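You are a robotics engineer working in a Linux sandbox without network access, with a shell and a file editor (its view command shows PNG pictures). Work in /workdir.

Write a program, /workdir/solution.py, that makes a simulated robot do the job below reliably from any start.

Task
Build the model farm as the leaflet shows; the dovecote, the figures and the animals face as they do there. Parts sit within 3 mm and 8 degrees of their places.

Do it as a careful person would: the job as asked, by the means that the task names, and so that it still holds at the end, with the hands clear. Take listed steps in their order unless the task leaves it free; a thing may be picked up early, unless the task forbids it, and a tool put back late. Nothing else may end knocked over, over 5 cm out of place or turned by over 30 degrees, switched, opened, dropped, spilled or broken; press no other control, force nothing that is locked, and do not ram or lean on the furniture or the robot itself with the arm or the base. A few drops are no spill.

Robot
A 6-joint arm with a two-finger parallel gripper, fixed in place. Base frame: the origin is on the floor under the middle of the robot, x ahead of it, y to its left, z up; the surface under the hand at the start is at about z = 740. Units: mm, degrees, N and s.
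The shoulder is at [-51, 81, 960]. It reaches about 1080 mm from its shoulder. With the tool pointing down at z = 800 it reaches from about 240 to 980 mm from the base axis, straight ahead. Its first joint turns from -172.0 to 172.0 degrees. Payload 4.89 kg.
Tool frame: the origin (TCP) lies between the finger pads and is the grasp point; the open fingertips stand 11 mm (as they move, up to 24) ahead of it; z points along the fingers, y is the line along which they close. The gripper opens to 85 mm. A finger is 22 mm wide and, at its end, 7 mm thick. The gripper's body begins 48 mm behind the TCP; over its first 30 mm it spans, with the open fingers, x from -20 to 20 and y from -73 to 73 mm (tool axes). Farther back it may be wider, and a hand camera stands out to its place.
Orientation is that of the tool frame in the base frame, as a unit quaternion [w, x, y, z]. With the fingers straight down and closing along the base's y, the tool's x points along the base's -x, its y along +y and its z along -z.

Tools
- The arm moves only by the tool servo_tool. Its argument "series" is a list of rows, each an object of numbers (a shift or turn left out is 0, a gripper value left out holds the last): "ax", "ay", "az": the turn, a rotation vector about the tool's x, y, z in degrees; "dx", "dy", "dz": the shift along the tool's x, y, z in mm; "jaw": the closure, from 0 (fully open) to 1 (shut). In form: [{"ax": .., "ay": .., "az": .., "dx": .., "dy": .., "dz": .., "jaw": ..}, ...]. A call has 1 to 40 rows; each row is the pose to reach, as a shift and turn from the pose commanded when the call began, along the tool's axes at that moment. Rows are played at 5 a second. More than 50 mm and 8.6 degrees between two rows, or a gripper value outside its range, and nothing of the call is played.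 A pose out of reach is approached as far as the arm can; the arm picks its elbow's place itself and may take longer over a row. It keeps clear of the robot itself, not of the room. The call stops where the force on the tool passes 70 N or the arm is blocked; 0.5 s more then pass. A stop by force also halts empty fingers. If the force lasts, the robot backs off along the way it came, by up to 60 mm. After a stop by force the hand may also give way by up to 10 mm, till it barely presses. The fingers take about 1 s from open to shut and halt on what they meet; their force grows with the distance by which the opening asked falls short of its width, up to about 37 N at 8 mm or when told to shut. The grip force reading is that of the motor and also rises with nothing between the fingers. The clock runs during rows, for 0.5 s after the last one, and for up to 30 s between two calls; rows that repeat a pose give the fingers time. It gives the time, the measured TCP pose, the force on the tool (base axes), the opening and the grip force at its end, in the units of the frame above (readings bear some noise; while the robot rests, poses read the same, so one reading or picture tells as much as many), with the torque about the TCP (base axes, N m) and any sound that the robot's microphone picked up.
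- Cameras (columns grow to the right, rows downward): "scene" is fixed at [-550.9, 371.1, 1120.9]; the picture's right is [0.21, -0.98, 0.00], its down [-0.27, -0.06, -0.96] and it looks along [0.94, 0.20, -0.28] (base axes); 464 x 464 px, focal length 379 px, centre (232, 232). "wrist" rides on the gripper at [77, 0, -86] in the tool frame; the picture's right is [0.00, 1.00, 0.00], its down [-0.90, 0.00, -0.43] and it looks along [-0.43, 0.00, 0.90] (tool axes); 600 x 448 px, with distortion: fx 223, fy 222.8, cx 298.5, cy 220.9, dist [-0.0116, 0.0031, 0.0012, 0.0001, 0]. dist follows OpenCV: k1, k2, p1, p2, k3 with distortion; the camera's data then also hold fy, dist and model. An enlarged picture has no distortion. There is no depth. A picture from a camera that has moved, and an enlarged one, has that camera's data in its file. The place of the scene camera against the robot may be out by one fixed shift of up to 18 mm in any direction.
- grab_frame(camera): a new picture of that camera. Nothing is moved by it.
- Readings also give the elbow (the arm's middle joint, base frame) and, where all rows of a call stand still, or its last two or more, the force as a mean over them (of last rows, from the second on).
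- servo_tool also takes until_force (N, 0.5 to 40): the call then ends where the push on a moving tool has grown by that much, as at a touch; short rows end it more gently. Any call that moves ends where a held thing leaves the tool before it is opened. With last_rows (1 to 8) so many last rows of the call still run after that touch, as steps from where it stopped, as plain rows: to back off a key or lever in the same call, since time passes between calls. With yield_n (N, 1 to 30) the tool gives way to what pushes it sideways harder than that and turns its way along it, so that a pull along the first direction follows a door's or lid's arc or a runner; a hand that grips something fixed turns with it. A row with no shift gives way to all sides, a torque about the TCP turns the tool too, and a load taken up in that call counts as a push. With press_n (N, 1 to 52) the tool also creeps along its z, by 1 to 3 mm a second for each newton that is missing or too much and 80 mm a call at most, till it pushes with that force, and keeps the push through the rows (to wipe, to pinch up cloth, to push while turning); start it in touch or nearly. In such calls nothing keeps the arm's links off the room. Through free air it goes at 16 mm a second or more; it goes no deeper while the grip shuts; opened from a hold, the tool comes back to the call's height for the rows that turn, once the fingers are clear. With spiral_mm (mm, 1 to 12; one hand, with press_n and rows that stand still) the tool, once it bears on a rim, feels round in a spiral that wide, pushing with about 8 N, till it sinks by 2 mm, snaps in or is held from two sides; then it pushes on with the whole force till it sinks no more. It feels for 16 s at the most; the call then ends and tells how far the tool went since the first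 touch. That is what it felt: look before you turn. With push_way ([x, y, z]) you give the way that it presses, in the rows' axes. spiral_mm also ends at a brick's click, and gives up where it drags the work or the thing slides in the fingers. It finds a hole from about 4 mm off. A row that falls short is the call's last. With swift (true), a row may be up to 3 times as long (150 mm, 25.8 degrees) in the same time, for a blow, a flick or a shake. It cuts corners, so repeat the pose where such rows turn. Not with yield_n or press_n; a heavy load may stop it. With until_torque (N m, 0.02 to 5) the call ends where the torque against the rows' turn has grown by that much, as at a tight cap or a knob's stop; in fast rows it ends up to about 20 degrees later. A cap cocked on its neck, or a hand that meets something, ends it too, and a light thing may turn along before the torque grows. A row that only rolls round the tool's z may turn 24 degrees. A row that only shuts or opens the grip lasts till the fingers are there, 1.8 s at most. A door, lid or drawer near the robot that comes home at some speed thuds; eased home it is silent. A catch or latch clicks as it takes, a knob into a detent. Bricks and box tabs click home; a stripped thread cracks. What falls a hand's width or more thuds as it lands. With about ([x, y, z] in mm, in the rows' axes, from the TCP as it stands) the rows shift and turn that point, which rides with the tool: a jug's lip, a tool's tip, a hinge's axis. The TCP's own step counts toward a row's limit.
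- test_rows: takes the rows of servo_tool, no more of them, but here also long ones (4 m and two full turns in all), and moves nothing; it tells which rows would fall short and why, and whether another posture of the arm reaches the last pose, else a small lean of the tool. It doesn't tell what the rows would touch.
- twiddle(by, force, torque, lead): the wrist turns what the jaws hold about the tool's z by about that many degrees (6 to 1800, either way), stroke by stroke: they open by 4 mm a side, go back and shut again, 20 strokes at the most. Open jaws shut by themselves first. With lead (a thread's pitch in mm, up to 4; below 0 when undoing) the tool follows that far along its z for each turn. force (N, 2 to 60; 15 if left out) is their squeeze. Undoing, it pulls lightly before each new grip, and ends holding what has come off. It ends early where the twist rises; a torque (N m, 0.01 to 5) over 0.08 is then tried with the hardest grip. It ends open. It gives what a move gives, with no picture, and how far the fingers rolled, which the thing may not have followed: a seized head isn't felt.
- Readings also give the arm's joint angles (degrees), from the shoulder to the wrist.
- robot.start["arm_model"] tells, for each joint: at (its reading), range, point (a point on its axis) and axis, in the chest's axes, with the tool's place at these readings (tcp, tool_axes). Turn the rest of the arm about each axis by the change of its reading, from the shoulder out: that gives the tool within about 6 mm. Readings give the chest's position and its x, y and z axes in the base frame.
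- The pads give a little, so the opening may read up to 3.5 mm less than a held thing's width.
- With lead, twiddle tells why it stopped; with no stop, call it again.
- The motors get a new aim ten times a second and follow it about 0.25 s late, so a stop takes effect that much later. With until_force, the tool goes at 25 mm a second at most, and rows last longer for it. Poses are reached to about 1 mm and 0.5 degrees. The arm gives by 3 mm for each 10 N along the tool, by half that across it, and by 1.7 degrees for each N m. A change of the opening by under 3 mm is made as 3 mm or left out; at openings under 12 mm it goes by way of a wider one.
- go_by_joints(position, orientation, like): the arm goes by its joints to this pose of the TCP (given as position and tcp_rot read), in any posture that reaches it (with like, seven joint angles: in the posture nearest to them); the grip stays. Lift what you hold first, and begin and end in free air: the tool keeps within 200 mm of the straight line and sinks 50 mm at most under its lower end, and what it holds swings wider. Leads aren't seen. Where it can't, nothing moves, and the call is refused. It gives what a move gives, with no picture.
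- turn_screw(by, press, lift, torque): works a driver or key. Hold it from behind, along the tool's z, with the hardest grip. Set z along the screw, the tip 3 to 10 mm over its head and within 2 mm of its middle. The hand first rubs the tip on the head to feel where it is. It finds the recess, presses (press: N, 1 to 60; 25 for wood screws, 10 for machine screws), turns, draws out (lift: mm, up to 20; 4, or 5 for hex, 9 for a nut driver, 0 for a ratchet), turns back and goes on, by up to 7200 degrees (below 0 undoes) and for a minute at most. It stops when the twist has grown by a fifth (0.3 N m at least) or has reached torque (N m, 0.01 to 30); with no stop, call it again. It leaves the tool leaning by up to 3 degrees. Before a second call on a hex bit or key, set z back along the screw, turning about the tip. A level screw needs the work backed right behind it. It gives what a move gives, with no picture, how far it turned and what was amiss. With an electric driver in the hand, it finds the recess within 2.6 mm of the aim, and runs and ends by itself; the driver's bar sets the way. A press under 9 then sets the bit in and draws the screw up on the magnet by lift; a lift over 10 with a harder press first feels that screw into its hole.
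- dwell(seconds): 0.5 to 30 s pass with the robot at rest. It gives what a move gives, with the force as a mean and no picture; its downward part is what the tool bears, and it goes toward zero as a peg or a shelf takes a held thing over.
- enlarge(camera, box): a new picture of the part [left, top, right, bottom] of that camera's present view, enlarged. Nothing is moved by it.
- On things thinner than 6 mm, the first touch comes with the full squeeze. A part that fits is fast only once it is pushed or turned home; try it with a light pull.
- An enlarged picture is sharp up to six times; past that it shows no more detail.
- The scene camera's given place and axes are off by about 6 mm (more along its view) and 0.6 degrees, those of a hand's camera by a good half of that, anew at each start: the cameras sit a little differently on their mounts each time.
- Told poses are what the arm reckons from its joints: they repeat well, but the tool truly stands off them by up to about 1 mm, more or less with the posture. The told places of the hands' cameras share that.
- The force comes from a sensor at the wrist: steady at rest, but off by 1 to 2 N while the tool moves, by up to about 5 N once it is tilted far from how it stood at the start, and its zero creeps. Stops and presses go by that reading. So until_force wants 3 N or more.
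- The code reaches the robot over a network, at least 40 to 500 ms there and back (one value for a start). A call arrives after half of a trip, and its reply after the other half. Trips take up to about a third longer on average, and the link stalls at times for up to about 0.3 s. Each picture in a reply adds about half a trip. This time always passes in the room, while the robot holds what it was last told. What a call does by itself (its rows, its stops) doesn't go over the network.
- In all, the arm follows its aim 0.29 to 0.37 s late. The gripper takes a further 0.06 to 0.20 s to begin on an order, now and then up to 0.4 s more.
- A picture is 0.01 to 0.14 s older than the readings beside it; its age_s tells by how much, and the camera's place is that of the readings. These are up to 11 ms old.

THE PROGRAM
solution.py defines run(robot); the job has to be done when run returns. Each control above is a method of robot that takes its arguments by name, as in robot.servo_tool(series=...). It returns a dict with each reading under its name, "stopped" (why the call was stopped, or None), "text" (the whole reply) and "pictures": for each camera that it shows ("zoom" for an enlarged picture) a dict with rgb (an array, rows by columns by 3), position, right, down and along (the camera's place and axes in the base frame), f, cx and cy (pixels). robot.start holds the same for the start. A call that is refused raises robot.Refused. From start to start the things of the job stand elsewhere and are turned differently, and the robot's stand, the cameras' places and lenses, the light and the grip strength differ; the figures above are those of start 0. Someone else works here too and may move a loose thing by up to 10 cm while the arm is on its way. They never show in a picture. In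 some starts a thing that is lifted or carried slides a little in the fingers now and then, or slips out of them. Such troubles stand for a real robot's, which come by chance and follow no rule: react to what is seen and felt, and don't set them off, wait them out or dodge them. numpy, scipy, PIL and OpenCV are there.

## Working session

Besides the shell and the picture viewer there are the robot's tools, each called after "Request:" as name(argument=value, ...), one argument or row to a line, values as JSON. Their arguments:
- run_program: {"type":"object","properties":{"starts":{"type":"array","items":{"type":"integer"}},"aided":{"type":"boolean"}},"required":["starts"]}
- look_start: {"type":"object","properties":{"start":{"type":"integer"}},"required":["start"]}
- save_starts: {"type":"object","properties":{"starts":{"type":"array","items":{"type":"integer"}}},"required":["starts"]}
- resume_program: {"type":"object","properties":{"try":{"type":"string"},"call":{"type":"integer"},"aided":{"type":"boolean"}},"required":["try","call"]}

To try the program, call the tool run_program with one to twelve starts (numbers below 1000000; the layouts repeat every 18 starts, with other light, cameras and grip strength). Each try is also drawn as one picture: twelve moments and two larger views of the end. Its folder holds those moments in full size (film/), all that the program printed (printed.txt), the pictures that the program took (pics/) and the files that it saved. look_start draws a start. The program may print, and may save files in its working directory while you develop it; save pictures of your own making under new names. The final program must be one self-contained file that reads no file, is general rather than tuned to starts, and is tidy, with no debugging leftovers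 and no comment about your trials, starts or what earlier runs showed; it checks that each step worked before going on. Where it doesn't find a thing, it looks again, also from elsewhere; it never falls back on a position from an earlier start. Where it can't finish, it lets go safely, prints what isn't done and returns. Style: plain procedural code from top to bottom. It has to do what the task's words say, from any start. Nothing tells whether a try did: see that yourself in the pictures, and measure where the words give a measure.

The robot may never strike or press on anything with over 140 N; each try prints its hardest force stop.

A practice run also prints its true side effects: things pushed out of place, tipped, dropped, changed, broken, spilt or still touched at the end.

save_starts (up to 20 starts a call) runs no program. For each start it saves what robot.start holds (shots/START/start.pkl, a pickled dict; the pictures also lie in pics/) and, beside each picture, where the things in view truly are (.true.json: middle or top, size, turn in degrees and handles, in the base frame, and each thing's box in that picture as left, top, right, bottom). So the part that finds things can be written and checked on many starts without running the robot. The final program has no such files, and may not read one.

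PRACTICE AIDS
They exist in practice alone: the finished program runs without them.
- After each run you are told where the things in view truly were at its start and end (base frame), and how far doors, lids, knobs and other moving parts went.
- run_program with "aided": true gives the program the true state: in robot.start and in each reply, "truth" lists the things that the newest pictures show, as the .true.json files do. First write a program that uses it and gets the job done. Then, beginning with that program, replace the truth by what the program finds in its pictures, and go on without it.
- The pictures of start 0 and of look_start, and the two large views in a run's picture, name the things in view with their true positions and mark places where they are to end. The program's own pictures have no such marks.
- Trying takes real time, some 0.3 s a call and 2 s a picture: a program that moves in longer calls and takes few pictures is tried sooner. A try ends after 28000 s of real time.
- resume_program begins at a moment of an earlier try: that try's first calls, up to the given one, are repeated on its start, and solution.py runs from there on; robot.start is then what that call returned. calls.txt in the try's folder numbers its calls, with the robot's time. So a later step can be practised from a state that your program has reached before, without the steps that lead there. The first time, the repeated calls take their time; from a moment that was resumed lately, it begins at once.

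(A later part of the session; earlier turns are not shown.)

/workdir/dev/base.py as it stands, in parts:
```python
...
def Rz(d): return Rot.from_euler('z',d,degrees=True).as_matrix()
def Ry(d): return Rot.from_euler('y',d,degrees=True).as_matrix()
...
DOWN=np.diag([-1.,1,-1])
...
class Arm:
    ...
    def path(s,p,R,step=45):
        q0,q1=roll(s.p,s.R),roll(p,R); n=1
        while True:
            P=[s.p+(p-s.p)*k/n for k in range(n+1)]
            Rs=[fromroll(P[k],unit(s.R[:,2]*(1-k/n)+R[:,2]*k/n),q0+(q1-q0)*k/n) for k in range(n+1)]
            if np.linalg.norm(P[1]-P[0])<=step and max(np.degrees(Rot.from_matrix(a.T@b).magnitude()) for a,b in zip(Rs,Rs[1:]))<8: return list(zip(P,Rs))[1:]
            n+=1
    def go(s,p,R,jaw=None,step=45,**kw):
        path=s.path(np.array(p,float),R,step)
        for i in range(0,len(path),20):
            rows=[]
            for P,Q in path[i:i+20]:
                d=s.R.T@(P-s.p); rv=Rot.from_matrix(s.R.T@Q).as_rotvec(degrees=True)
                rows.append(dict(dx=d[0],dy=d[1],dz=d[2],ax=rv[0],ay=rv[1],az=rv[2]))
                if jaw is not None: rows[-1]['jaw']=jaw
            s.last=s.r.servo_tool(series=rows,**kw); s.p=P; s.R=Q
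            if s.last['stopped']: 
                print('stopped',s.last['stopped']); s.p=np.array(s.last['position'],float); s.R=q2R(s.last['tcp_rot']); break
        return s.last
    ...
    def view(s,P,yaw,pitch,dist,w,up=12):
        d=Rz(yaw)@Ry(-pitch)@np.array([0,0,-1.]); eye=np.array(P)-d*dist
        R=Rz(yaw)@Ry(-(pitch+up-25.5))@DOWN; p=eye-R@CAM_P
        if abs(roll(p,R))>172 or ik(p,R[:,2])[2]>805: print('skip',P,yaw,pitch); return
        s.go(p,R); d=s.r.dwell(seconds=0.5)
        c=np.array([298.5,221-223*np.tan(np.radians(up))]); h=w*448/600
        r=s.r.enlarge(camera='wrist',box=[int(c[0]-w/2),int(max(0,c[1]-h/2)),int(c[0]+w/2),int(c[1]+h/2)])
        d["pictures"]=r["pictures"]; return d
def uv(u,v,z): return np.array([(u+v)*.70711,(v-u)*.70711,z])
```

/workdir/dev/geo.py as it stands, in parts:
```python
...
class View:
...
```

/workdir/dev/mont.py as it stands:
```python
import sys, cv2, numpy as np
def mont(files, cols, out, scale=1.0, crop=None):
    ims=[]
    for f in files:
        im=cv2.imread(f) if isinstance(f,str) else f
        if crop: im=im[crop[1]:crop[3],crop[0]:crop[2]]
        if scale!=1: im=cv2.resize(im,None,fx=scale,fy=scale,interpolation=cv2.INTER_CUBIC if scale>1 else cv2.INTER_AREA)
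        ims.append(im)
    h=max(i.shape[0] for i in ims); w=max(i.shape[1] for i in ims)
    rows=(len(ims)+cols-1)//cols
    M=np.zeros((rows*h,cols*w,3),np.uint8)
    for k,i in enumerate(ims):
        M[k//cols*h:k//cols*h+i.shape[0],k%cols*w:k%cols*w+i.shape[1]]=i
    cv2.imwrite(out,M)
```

View /workdir/dev/m1.png

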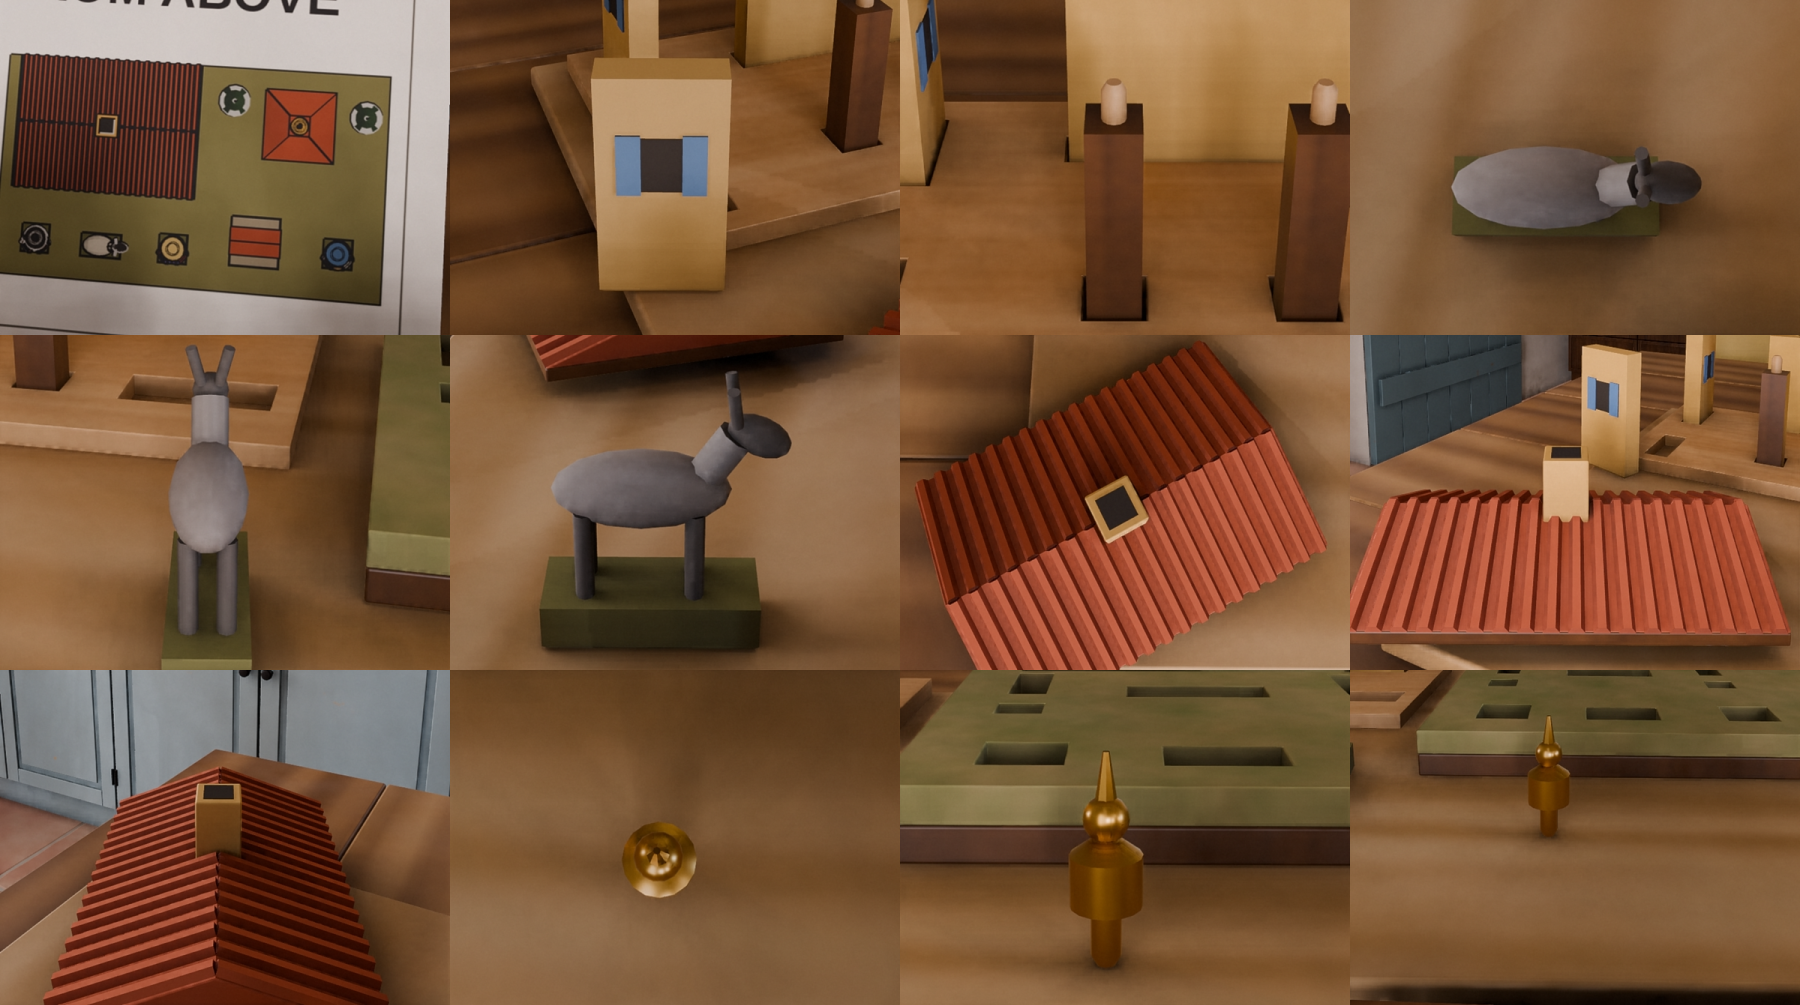

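View /workdir/dev/m4.png

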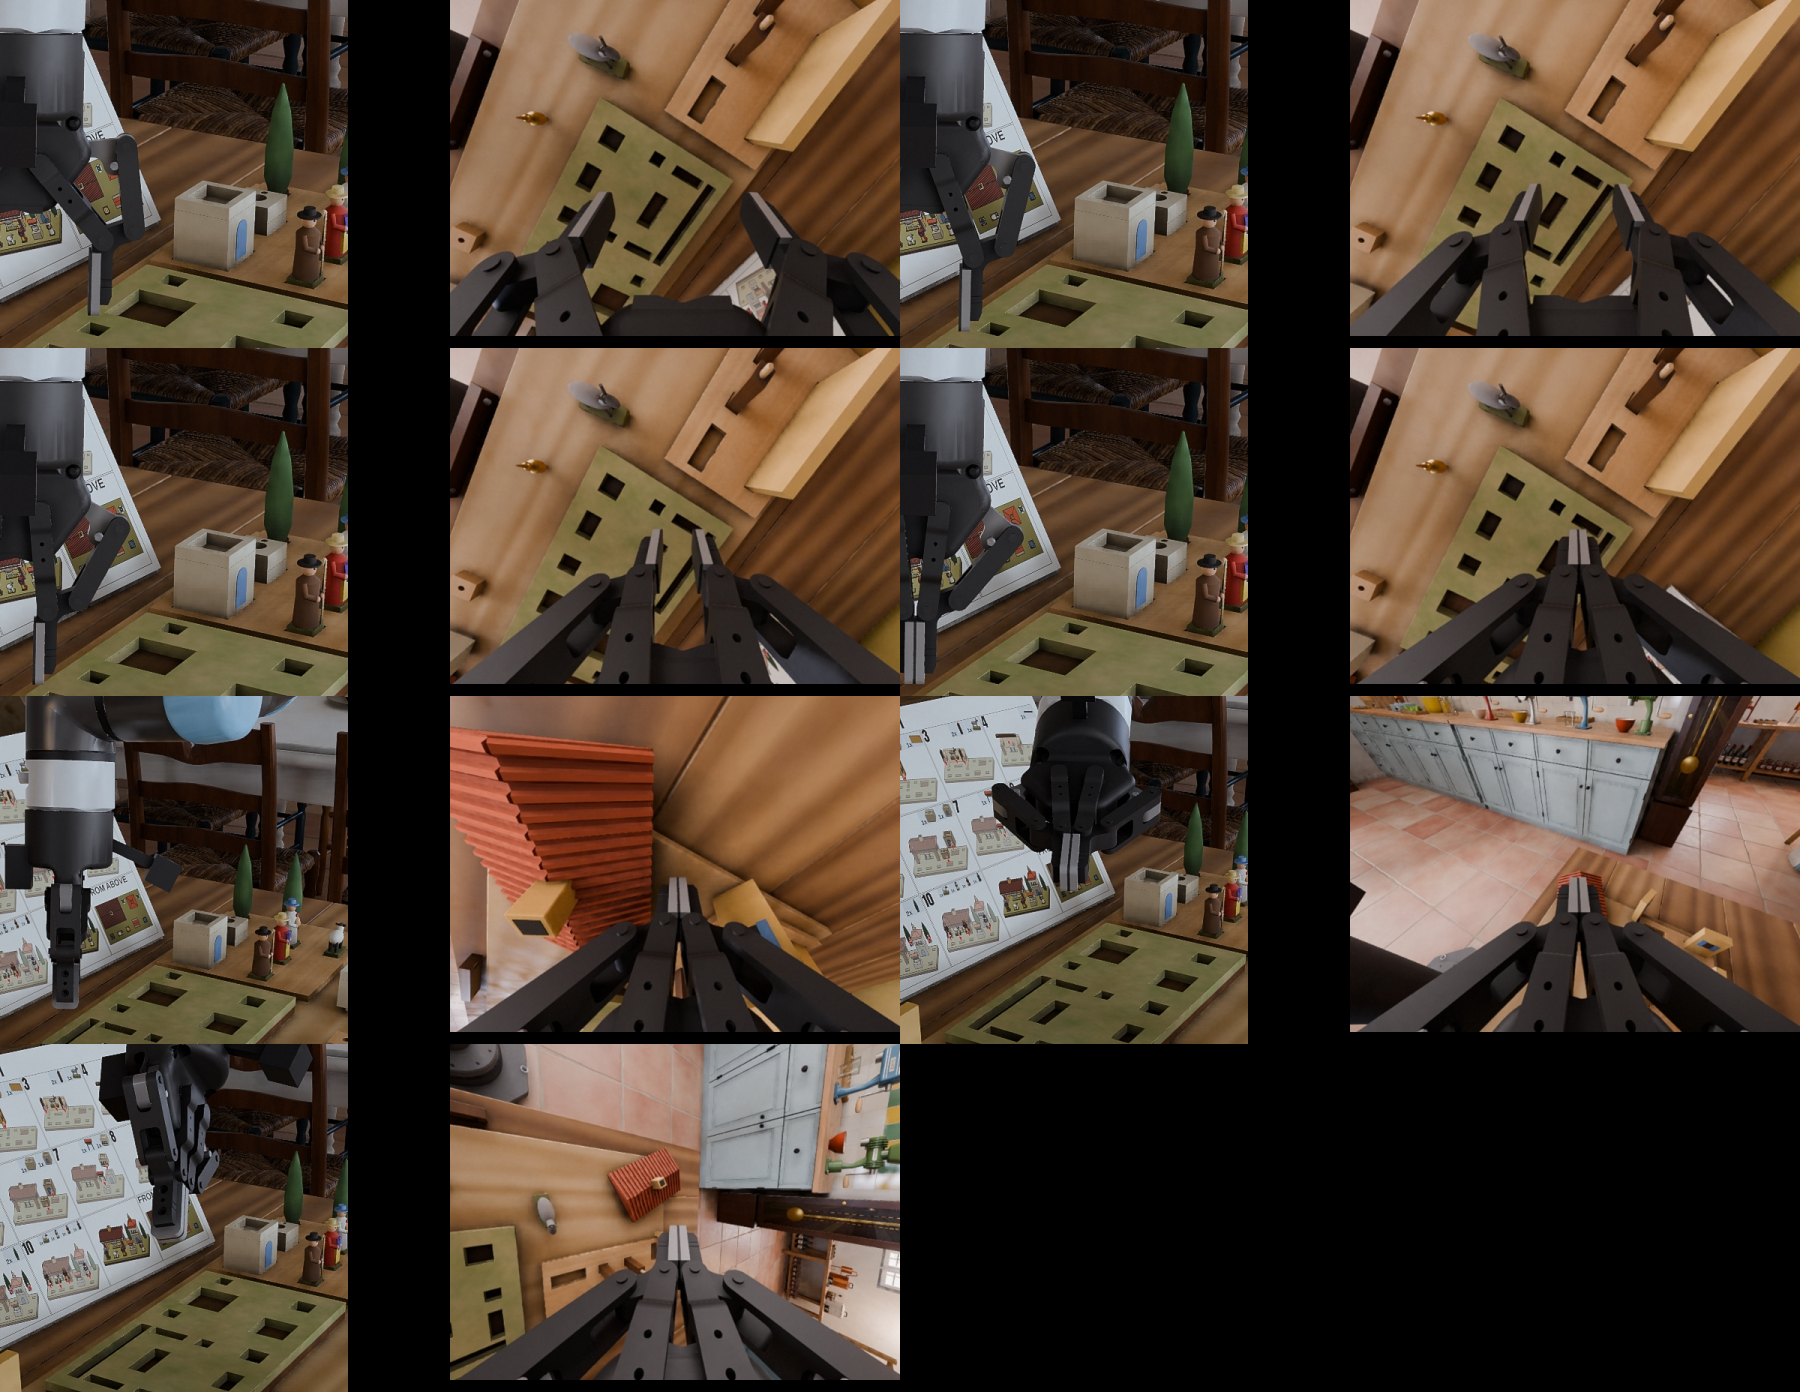

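```bash
cd /workdir/dev; python3 -c "
from geo import *
L=pickle.load(open('../runs/007_start3/log.pkl','rb'))
for i in (36,37,38,39,40): 
    r=L[i][1]; v=View(list(r['pictures'].values())[0]); print(i,r['position'],r['joint angles'],r['tcp_rot'],np.round(v.p))
print(L[40][1]['text'])
"; sed -n 112,126p ../runs/007_start3/calls.txt
```

```text
36 [743.9, 244.5, 938.7] [0.9, 43.6, 0.0, 59.3, 81.4, 65.6, -145.4] [-0.142, 0.908, -0.316, -0.237] [464. 705. 972.]
37 [714.4, 400.7, 1039.0] [24.4, 39.8, 0.0, 51.4, 90.5, 99.2, -24.2] [-0.005, -0.41, 0.908, -0.08] [ 214.  718. 1130.]
38 [189.7, 769.9, 981.9] [73.6, 41.3, 0.0, 57.8, 100.9, 99.8, 24.3] [0.074, -0.414, 0.906, -0.044] [-415.  593. 1059.]
39 [660.0, 331.9, 1069.8] [19.1, 20.9, 0.0, 78.7, 108.8, 94.0, -30.3] [0.077, -0.414, 0.906, -0.042] [ 227.  615. 1146.]
40 [378.3, 577.7, 869.3] [45.1, 31.7, 0.0, 90.2, 116.6, 78.5, 57.4] [-0.107, 0.111, 0.988, 0.027] [-807.  233. 1229.]
t: 167.6
position: [378.3, 577.7, 869.3]
tcp_rot: [-0.107, 0.111, 0.988, 0.027]
contact_force: [-0.4, 0.9, -0.8]
mean force: [-0.62, 0.75, -0.9]
ft_torque: [-0.11, -0.01, 0.02]
grip_width: 85.1
finger_force: 0.0
joint angles: [45.1, 31.7, 0.0, 90.2, 116.6, 78.5, 57.4]
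elbow: [213.1, 162.8, 1322.1]
chest position: [0.1, 0.0, 959.9]
chest axes: [[1.0, 0.0, 0.0], [0.0, 1.0, 0.0], [0.0, 0.0, 1.0]]
112 149.6 s servo_tool
113 150.6 s dwell
114 150.7 s enlarge
115 155.3 s servo_tool
116 156.3 s dwell
117 156.4 s enlarge
118 160.9 s servo_tool
119 162.0 s dwell
120 162.1 s enlarge
121 165.6 s servo_tool
122 166.5 s servo_tool
123 167.6 s dwell
124 167.6 s enlarge
125 167.7 s grab_frame
126 169.2 s servo_tool
```

View /workdir/dev/m2.png

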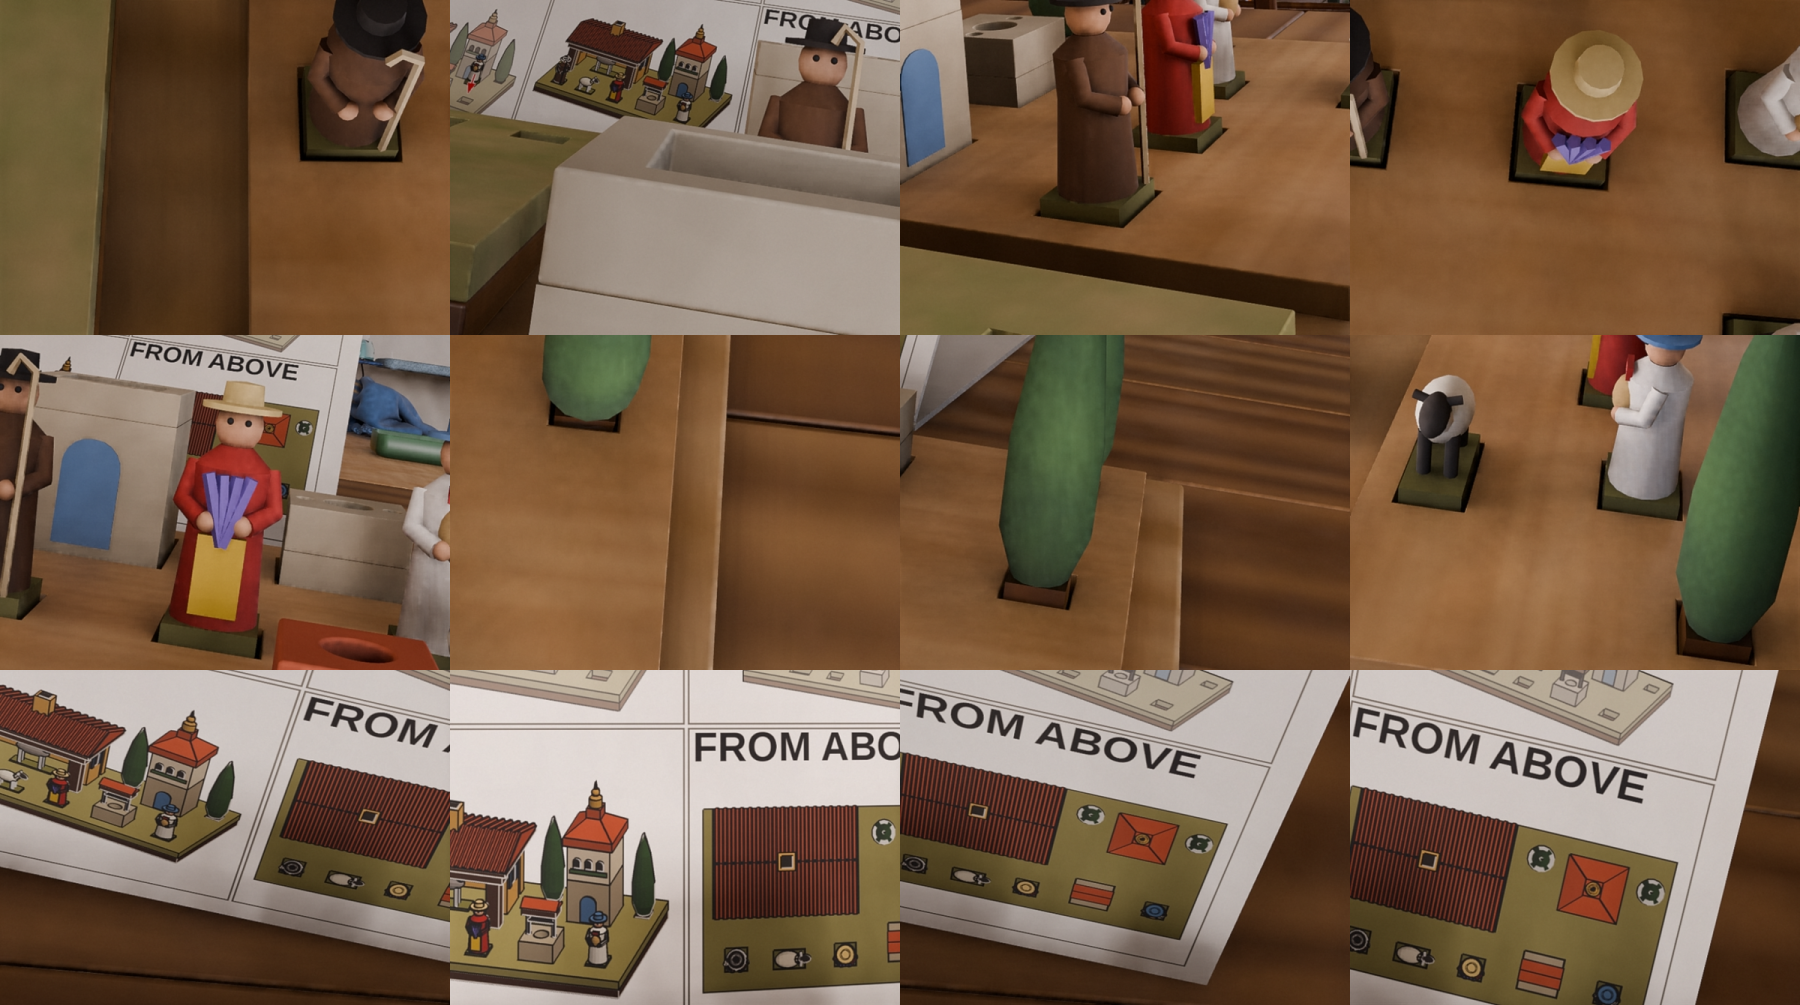

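View /workdir/dev/m3.png

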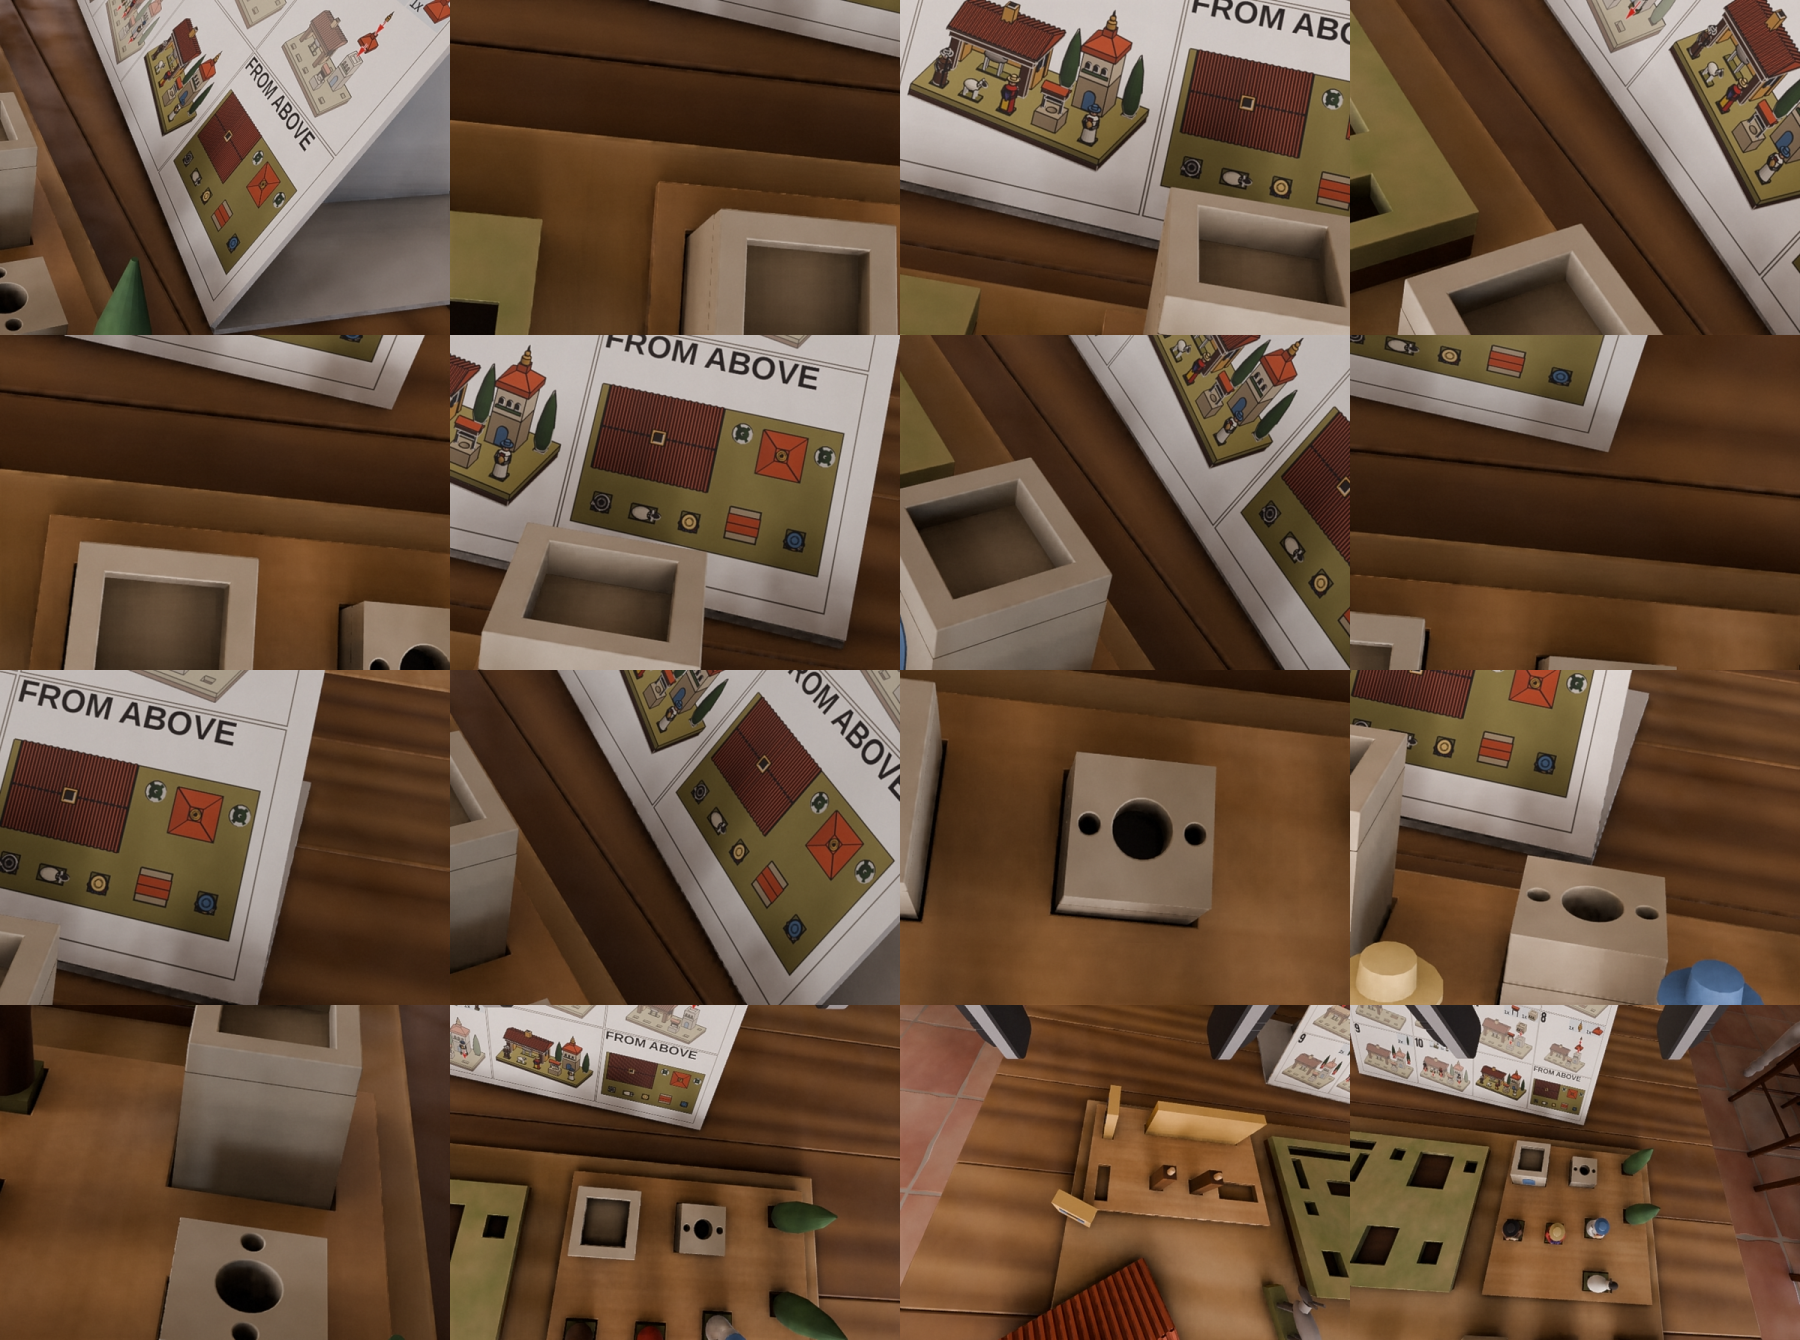

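```bash
cd /workdir/dev; python3 - <<'E'
import re
s=open('base.py').read()
s=s.replace("""            if s.last['stopped']: 
                print('stopped',s.last['stopped']);""","""            if s.last['stopped'] or np.linalg.norm(s.last['position']-P)>4: 
                print('stopped',s.last['stopped'],np.round(P),[l for l in s.last['text'].split('\\n') if l.split(':')[0] not in ('t','tcp_rot','contact_force','ft_torque','grip_width','finger_force','elbow','chest position','chest axes')]);""")
open('base.py','w').write(s)
E
python3 -c "
from geo import *
from mont import *
L=pickle.load(open('../runs/007_start16/log.pkl','rb'))
g=lambda i:list(L[i][1]['pictures'].values())[0]['rgb']
ims=[g(i)[::-1,::-1,::-1] for i in range(len(L))]
mont(ims[5:],4,'m1.png',.75)"
cd ..; cat > solution.py <<'E'
import sys; sys.path.insert(0,'/workdir/dev')
from base import *
def run(robot):
    A=Arm(robot); log=[]
    def V(tag,P,yaw,pitch,dist,w,up=10):
        r=A.view(uv(*P),yaw+45,pitch,dist,w,up)
        if r: log.append((tag,r))
    def S(tag,P,w):
        pic=robot.start['pictures']['scene']; d=np.array(P)-pic['position']; z=d@pic['along']
        c=np.array([232+pic['f']*(d@pic['right'])/z,232+pic['f']*(d@pic['down'])/z]); h=w*pic['f']/z/2; c=np.clip(c,h,464-h)
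        r=robot.dwell(seconds=0.5); r['pictures']=robot.enlarge(camera='scene',box=[int(c[0]-h),int(c[1]-h),int(c[0]+h),int(c[1]+h)])['pictures']; log.append((tag,r))
    if abs(robot.start['position'][0]-522.6)<1:
        for y,p in ((0,5),(-20,70),(90,60)): V('loft',(190,505,777),y,p,230,100)
        for y,p in ((0,5),(-10,75)): V('droof',(275,500,777),y,p,230,100)
        for y,p in ((0,5),(0,60),(90,60)): V('canopy',(405,498,770),y,p,230,100)
        V('foot',(210,720,790),0,40,260,100); V('well',(290,720,780),0,5,200,100)
        V('cyp',(365,665,810),60,60,340,120)
        for u,v in ((205,640),(255,640),(305,655)):
            for y,p in ((0,3),(0,55),(55,50)): V('fig',(u,v,790),y,p,280,100)
        for y,p in ((0,5),(0,55),(90,55)): V('sheep',(310,590,775),y,p,250,100)
        V('right',(300,540,752),0,0,380,400,25)
    else:
        for yaw,pitch in ((0,0),(90,10),(-90,10),(155,15),(0,35)): V('plate',(140,555,772),yaw,pitch,280,330,22)
        pic=robot.start['pictures']['scene']
        P=uv(50,560,900); d=P-pic['position']; h=np.degrees(np.arctan2(d[1],d[0])); el=np.degrees(np.arctan2(-d[2],np.hypot(d[0],d[1])))
        R=Rz(h)@Ry(-el)@DOWN
        for jaw in (0,.4,.75,1):
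            A.go(P,R,jaw=jaw); A.go(P,R,jaw=jaw); S('grip%g'%jaw,P-R[:,2]*50,200)
        A.go(P,R@Rz(-90),jaw=0); S('gripside',P-R[:,2]*80,300)
        A.go([262,495,900],Rz(-45)@DOWN,jaw=.5); A.go([262,495,803],A.R,until_force=5)
        print(A.go(A.p,A.R,jaw=1)['text']); log.append(('held',robot.grab_frame(camera='wrist')))
        print(A.go([262,495,1000],A.R)['text']); 
        A.go(uv(-100,560,1000),Rz(h)@Ry(80)@DOWN); S('under',A.p,240); log.append(('held',robot.grab_frame(camera='wrist')))
        A.go(uv(-100,560,1000),Rz(h)@Ry(25)@DOWN@Rz(-90)); S('under',A.p,200)
        A.go(uv(-100,560,1000),Rz(h)@Ry(25)@DOWN); S('under',A.p,200)
        A.go(uv(0,300,950),Rz(45)@DOWN); V('close',(0,400,750),0,50,250,100)
    pickle.dump(log,open('log.pkl','wb'))
E
```

```text
(no output)
```

View /workdir/dev/m1.png

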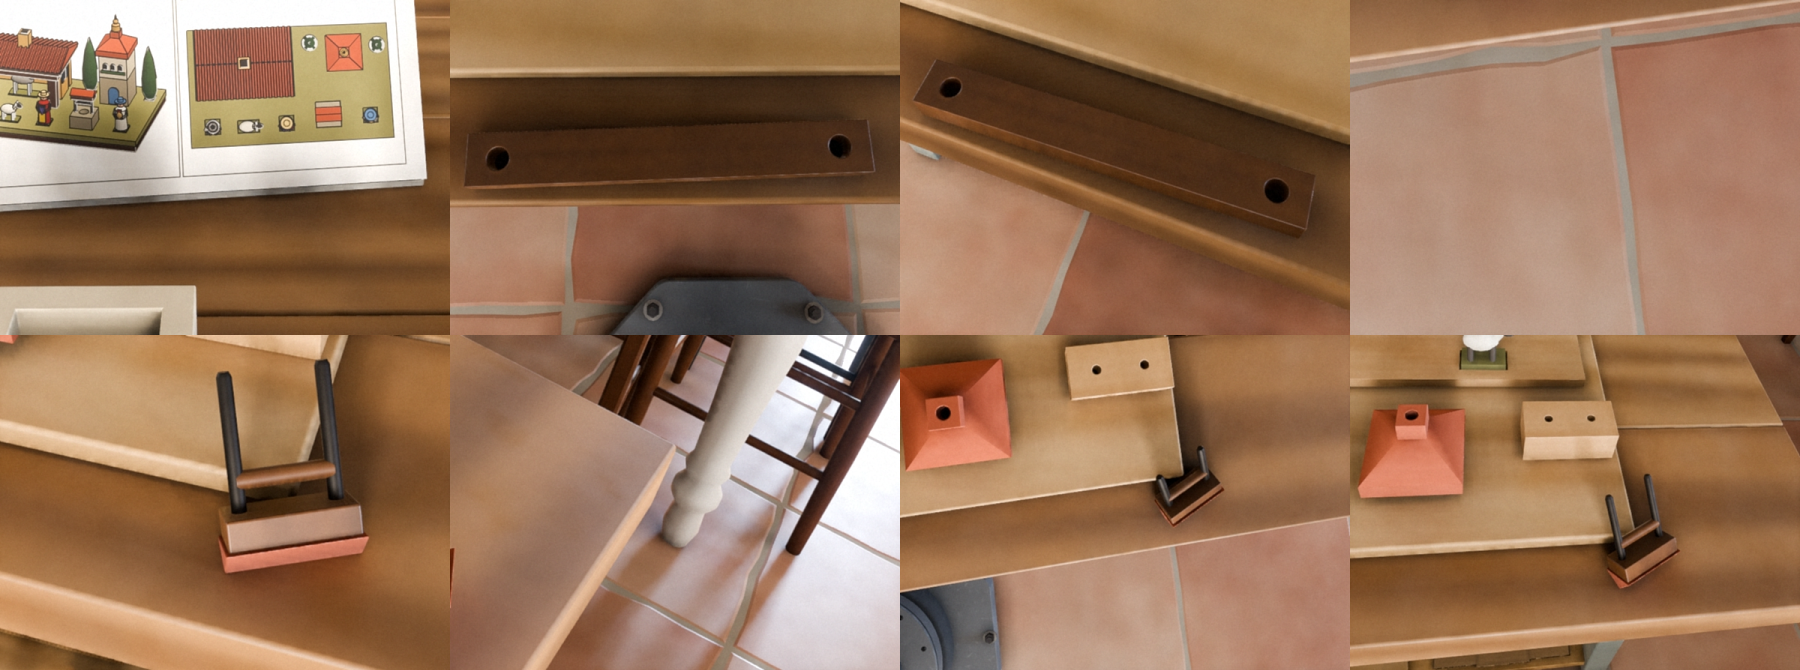

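Request:
run_program(
  starts=[3,2],
)

```text
start 3: the program ran to its end; ended at 94 s after 72 calls; force stops 0; side effects: none; picture: runs/008_start3/film.png
truly, at the start (base frame, mm): long barn wall middle [318.0, 721.0, 789.0], turned -45.0 degrees; short barn wall middle [237.0, 803.0, 789.0], turned -45.0 degrees; short barn wall middle [141.0, 742.0, 789.0], turned 25.0 degrees; barn post middle [233.0, 707.0, 788.0], turned -45.0 degrees; barn post middle [269.0, 672.0, 788.0], turned -45.0 degrees; clay donkey middle [245.0, 534.0, 780.0], turned 55.0 degrees; barn beam middle [241.0, 360.0, 749.0], turned 133.0 degrees; barn roof middle [82.0, 635.0, 779.0], turned -17.0 degrees; dovecote foot middle [658.0, 361.0, 782.0], turned -45.0 degrees; dovecote loft middle [491.0, 223.0, 777.0], turned -45.0 degrees; dovecote roof middle [548.0, 159.0, 775.0], turned -45.0 degrees; brass finial middle [286.0, 445.0, 773.0], turned 47.0 degrees; model cypress middle [778.0, 262.0, 807.0], turned -45.0 degrees; model cypress middle [728.0, 212.0, 807.0], turned -45.0 degrees; model well middle [714.0, 304.0, 768.0], turned -45.0 degrees; well canopy middle [639.0, 66.0, 768.0], turned -141.0 degrees
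truly, at the end (base frame, mm): long barn wall middle [318.0, 721.0, 789.0], turned -45.0 degrees; short barn wall middle [237.0, 803.0, 789.0], turned -45.0 degrees; short barn wall middle [141.0, 742.0, 789.0], turned 25.0 degrees; barn post middle [233.0, 707.0, 788.0], turned -45.0 degrees; barn post middle [269.0, 672.0, 788.0], turned -45.0 degrees; clay donkey middle [245.0, 534.0, 780.0], turned 55.0 degrees; barn beam middle [241.0, 360.0, 749.0], turned 133.0 degrees; barn roof middle [82.0, 635.0, 779.0], turned -17.0 degrees; dovecote foot middle [658.0, 361.0, 782.0], turned -45.0 degrees; dovecote loft middle [491.0, 223.0, 777.0], turned -45.0 degrees; dovecote roof middle [548.0, 159.0, 775.0], turned -45.0 degrees; brass finial middle [286.0, 445.0, 773.0], turned 47.0 degrees; model cypress middle [778.0, 262.0, 807.0], turned -45.0 degrees; model cypress middle [728.0, 212.0, 807.0], turned -45.0 degrees; model well middle [714.0, 304.0, 768.0], turned -45.0 degrees; well canopy middle [639.0, 66.0, 768.0], turned -141.0 degrees
stopped None [400. 180. 868.] ['position: [428.7, 197.5, 877.9]', 'joint angles: [0.1, 6.8, 0.0, 158.9, 203.3, 74.9, -26.4]', "out of reach, approached as far as the arm can: row 8 (row 8: the arm would meet the robot's body; short by 6.0 mm and 3.0 degrees)", "joints allow a turn about the tool's z of: [200.0, -140.0]"]
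stopped None [459.  97. 859.] ['position: [481.6, 114.4, 869.6]', 'joint angles: [-26.2, 13.4, 0.0, 158.9, 200.9, 50.2, -58.8]', "out of reach, approached as far as the arm can: row 9 (row 9: the arm would meet the robot's body; short by 15.0 mm and 7.0 degrees)", "joints allow a turn about the tool's z of: [230.0, -110.0]"]

start 2: the program ran to its end; ended at 70 s after 51 calls; force stops 0; side effects: mf roof is still touched; picture: runs/008_start2/film.png
truly, at the start (base frame, mm): long barn wall middle [424.0, 615.0, 789.0], turned -45.0 degrees; short barn wall middle [327.0, 546.0, 789.0], turned 63.0 degrees; short barn wall middle [290.0, 644.0, 789.0], turned -45.0 degrees; barn post middle [339.0, 601.0, 788.0], turned -45.0 degrees; barn post middle [375.0, 566.0, 788.0], turned -45.0 degrees; clay donkey middle [415.0, 525.0, 780.0], turned -45.0 degrees; barn beam middle [381.0, 239.0, 756.0], turned -30.0 degrees; barn roof middle [262.0, 495.0, 779.0], turned -45.0 degrees; dovecote foot middle [764.0, 255.0, 782.0], turned -45.0 degrees; dovecote loft middle [597.0, 117.0, 777.0], turned -45.0 degrees; dovecote roof middle [654.0, 53.0, 775.0], turned -45.0 degrees; brass finial middle [510.0, 212.0, 773.0], turned 131.0 degrees; model cypress middle [884.0, 156.0, 807.0], turned -45.0 degrees; model cypress middle [834.0, 106.0, 807.0], turned -45.0 degrees; model well middle [820.0, 198.0, 768.0], turned -45.0 degrees; well canopy middle [748.0, 32.0, 764.0], turned 33.0 degrees
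truly, at the end (base frame, mm): long barn wall middle [424.0, 615.0, 789.0], turned -45.0 degrees; short barn wall middle [327.0, 546.0, 789.0], turned 63.0 degrees; short barn wall middle [290.0, 644.0, 789.0], turned -45.0 degrees; barn post middle [339.0, 601.0, 788.0], turned -45.0 degrees; barn post middle [375.0, 566.0, 788.0], turned -45.0 degrees; clay donkey middle [415.0, 525.0, 780.0], turned -45.0 degrees; barn beam middle [381.0, 239.0, 756.0], turned -30.0 degrees; barn roof middle [227.0, 225.0, 889.0], turned 49.0 degrees; dovecote foot middle [764.0, 255.0, 782.0], turned -45.0 degrees; dovecote loft middle [597.0, 117.0, 777.0], turned -45.0 degrees; dovecote roof middle [654.0, 53.0, 775.0], turned -45.0 degrees; brass finial middle [510.0, 212.0, 773.0], turned 131.0 degrees; model cypress middle [884.0, 156.0, 807.0], turned -45.0 degrees; model cypress middle [834.0, 106.0, 807.0], turned -45.0 degrees; model well middle [820.0, 198.0, 768.0], turned -45.0 degrees; well canopy middle [748.0, 32.0, 764.0], turned 33.0 degrees
skip [491.44145 293.45065 772.     ] 200 15
t: 49.1
position: [262.6, 494.7, 803.8]
tcp_rot: [-0.001, 0.384, 0.923, -0.002]
contact_force: [-1.1, -0.3, 3.4]
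mean force: [-0.72, 0.09, 2.46]
ft_torque: [-0.08, -0.11, 0.01]
grip_width: 18.0
finger_force: 34.6
joint angles: [53.2, 23.6, 0.0, 117.1, 140.5, 90.0, 98.3]
elbow: [156.0, 139.9, 1349.9]
joints allow a turn about the tool's z of: [70.0, -270.0]
chest position: [-0.0, -0.1, 959.9]
chest axes: [[1.0, 0.0, 0.0], [0.0, 1.0, 0.0001], [0.0, -0.0001, 1.0]]
t: 50.9
position: [262.5, 495.0, 999.6]
tcp_rot: [-0.001, 0.383, 0.924, 0.0]
contact_force: [-0.6, 1.4, -1.9]
ft_torque: [-0.18, -0.08, 0.01]
grip_width: 18.0
finger_force: 35.5
joint angles: [53.2, 7.0, 0.0, 104.0, 110.9, 89.9, 98.2]
elbow: [85.1, 46.2, 1382.0]
joints allow a turn about the tool's z of: [70.0, -270.0]
chest position: [-0.0, 0.0, 959.9]
chest axes: [[1.0, 0.0, 0.0], [0.0, 1.0, 0.0], [0.0, 0.0, 1.0]]
stopped None [227. 227. 883.] ['position: [221.1, 220.1, 913.0]', 'joint angles: [13.7, -51.3, 0.0, 158.2, 123.9, 80.2, -33.5]', "out of reach, approached as far as the arm can: row 4 (row 4: the arm would meet the robot's body; short by 17.0 mm and 8.0 degrees)", "joints allow a turn about the tool's z of: [200.0, -140.0]"]
```

```bash
cd /workdir/dev; python3 -c "
from geo import *
from mont import *
L=pickle.load(open('../runs/008_start3/log.pkl','rb'))
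print([(i,t) for i,(t,r) in enumerate(L)])
g=lambda i:list(L[i][1]['pictures'].values())[0]['rgb']
ims=[g(i)[::-1,::-1,::-1] for i in range(len(L))]
mont(ims,5,'m1.png',.6)
L=pickle.load(open('../runs/008_start2/log.pkl','rb'))
print([(i,t) for i,(t,r) in enumerate(L)])
mont([g(i)[...,::-1] for i in range(9,14)],3,'m2.png',1)"
```

```text
[(0, 'loft'), (1, 'loft'), (2, 'loft'), (3, 'droof'), (4, 'droof'), (5, 'canopy'), (6, 'canopy'), (7, 'canopy'), (8, 'foot'), (9, 'well'), (10, 'cyp'), (11, 'fig'), (12, 'fig'), (13, 'fig'), (14, 'fig'), (15, 'fig'), (16, 'fig'), (17, 'fig'), (18, 'fig'), (19, 'fig'), (20, 'sheep'), (21, 'sheep'), (22, 'sheep'), (23, 'right')]
[(0, 'plate'), (1, 'plate'), (2, 'plate'), (3, 'plate'), (4, 'grip0'), (5, 'grip0.4'), (6, 'grip0.75'), (7, 'grip1'), (8, 'gripside'), (9, 'held'), (10, 'under'), (11, 'held'), (12, 'under'), (13, 'under'), (14, 'close')]
```

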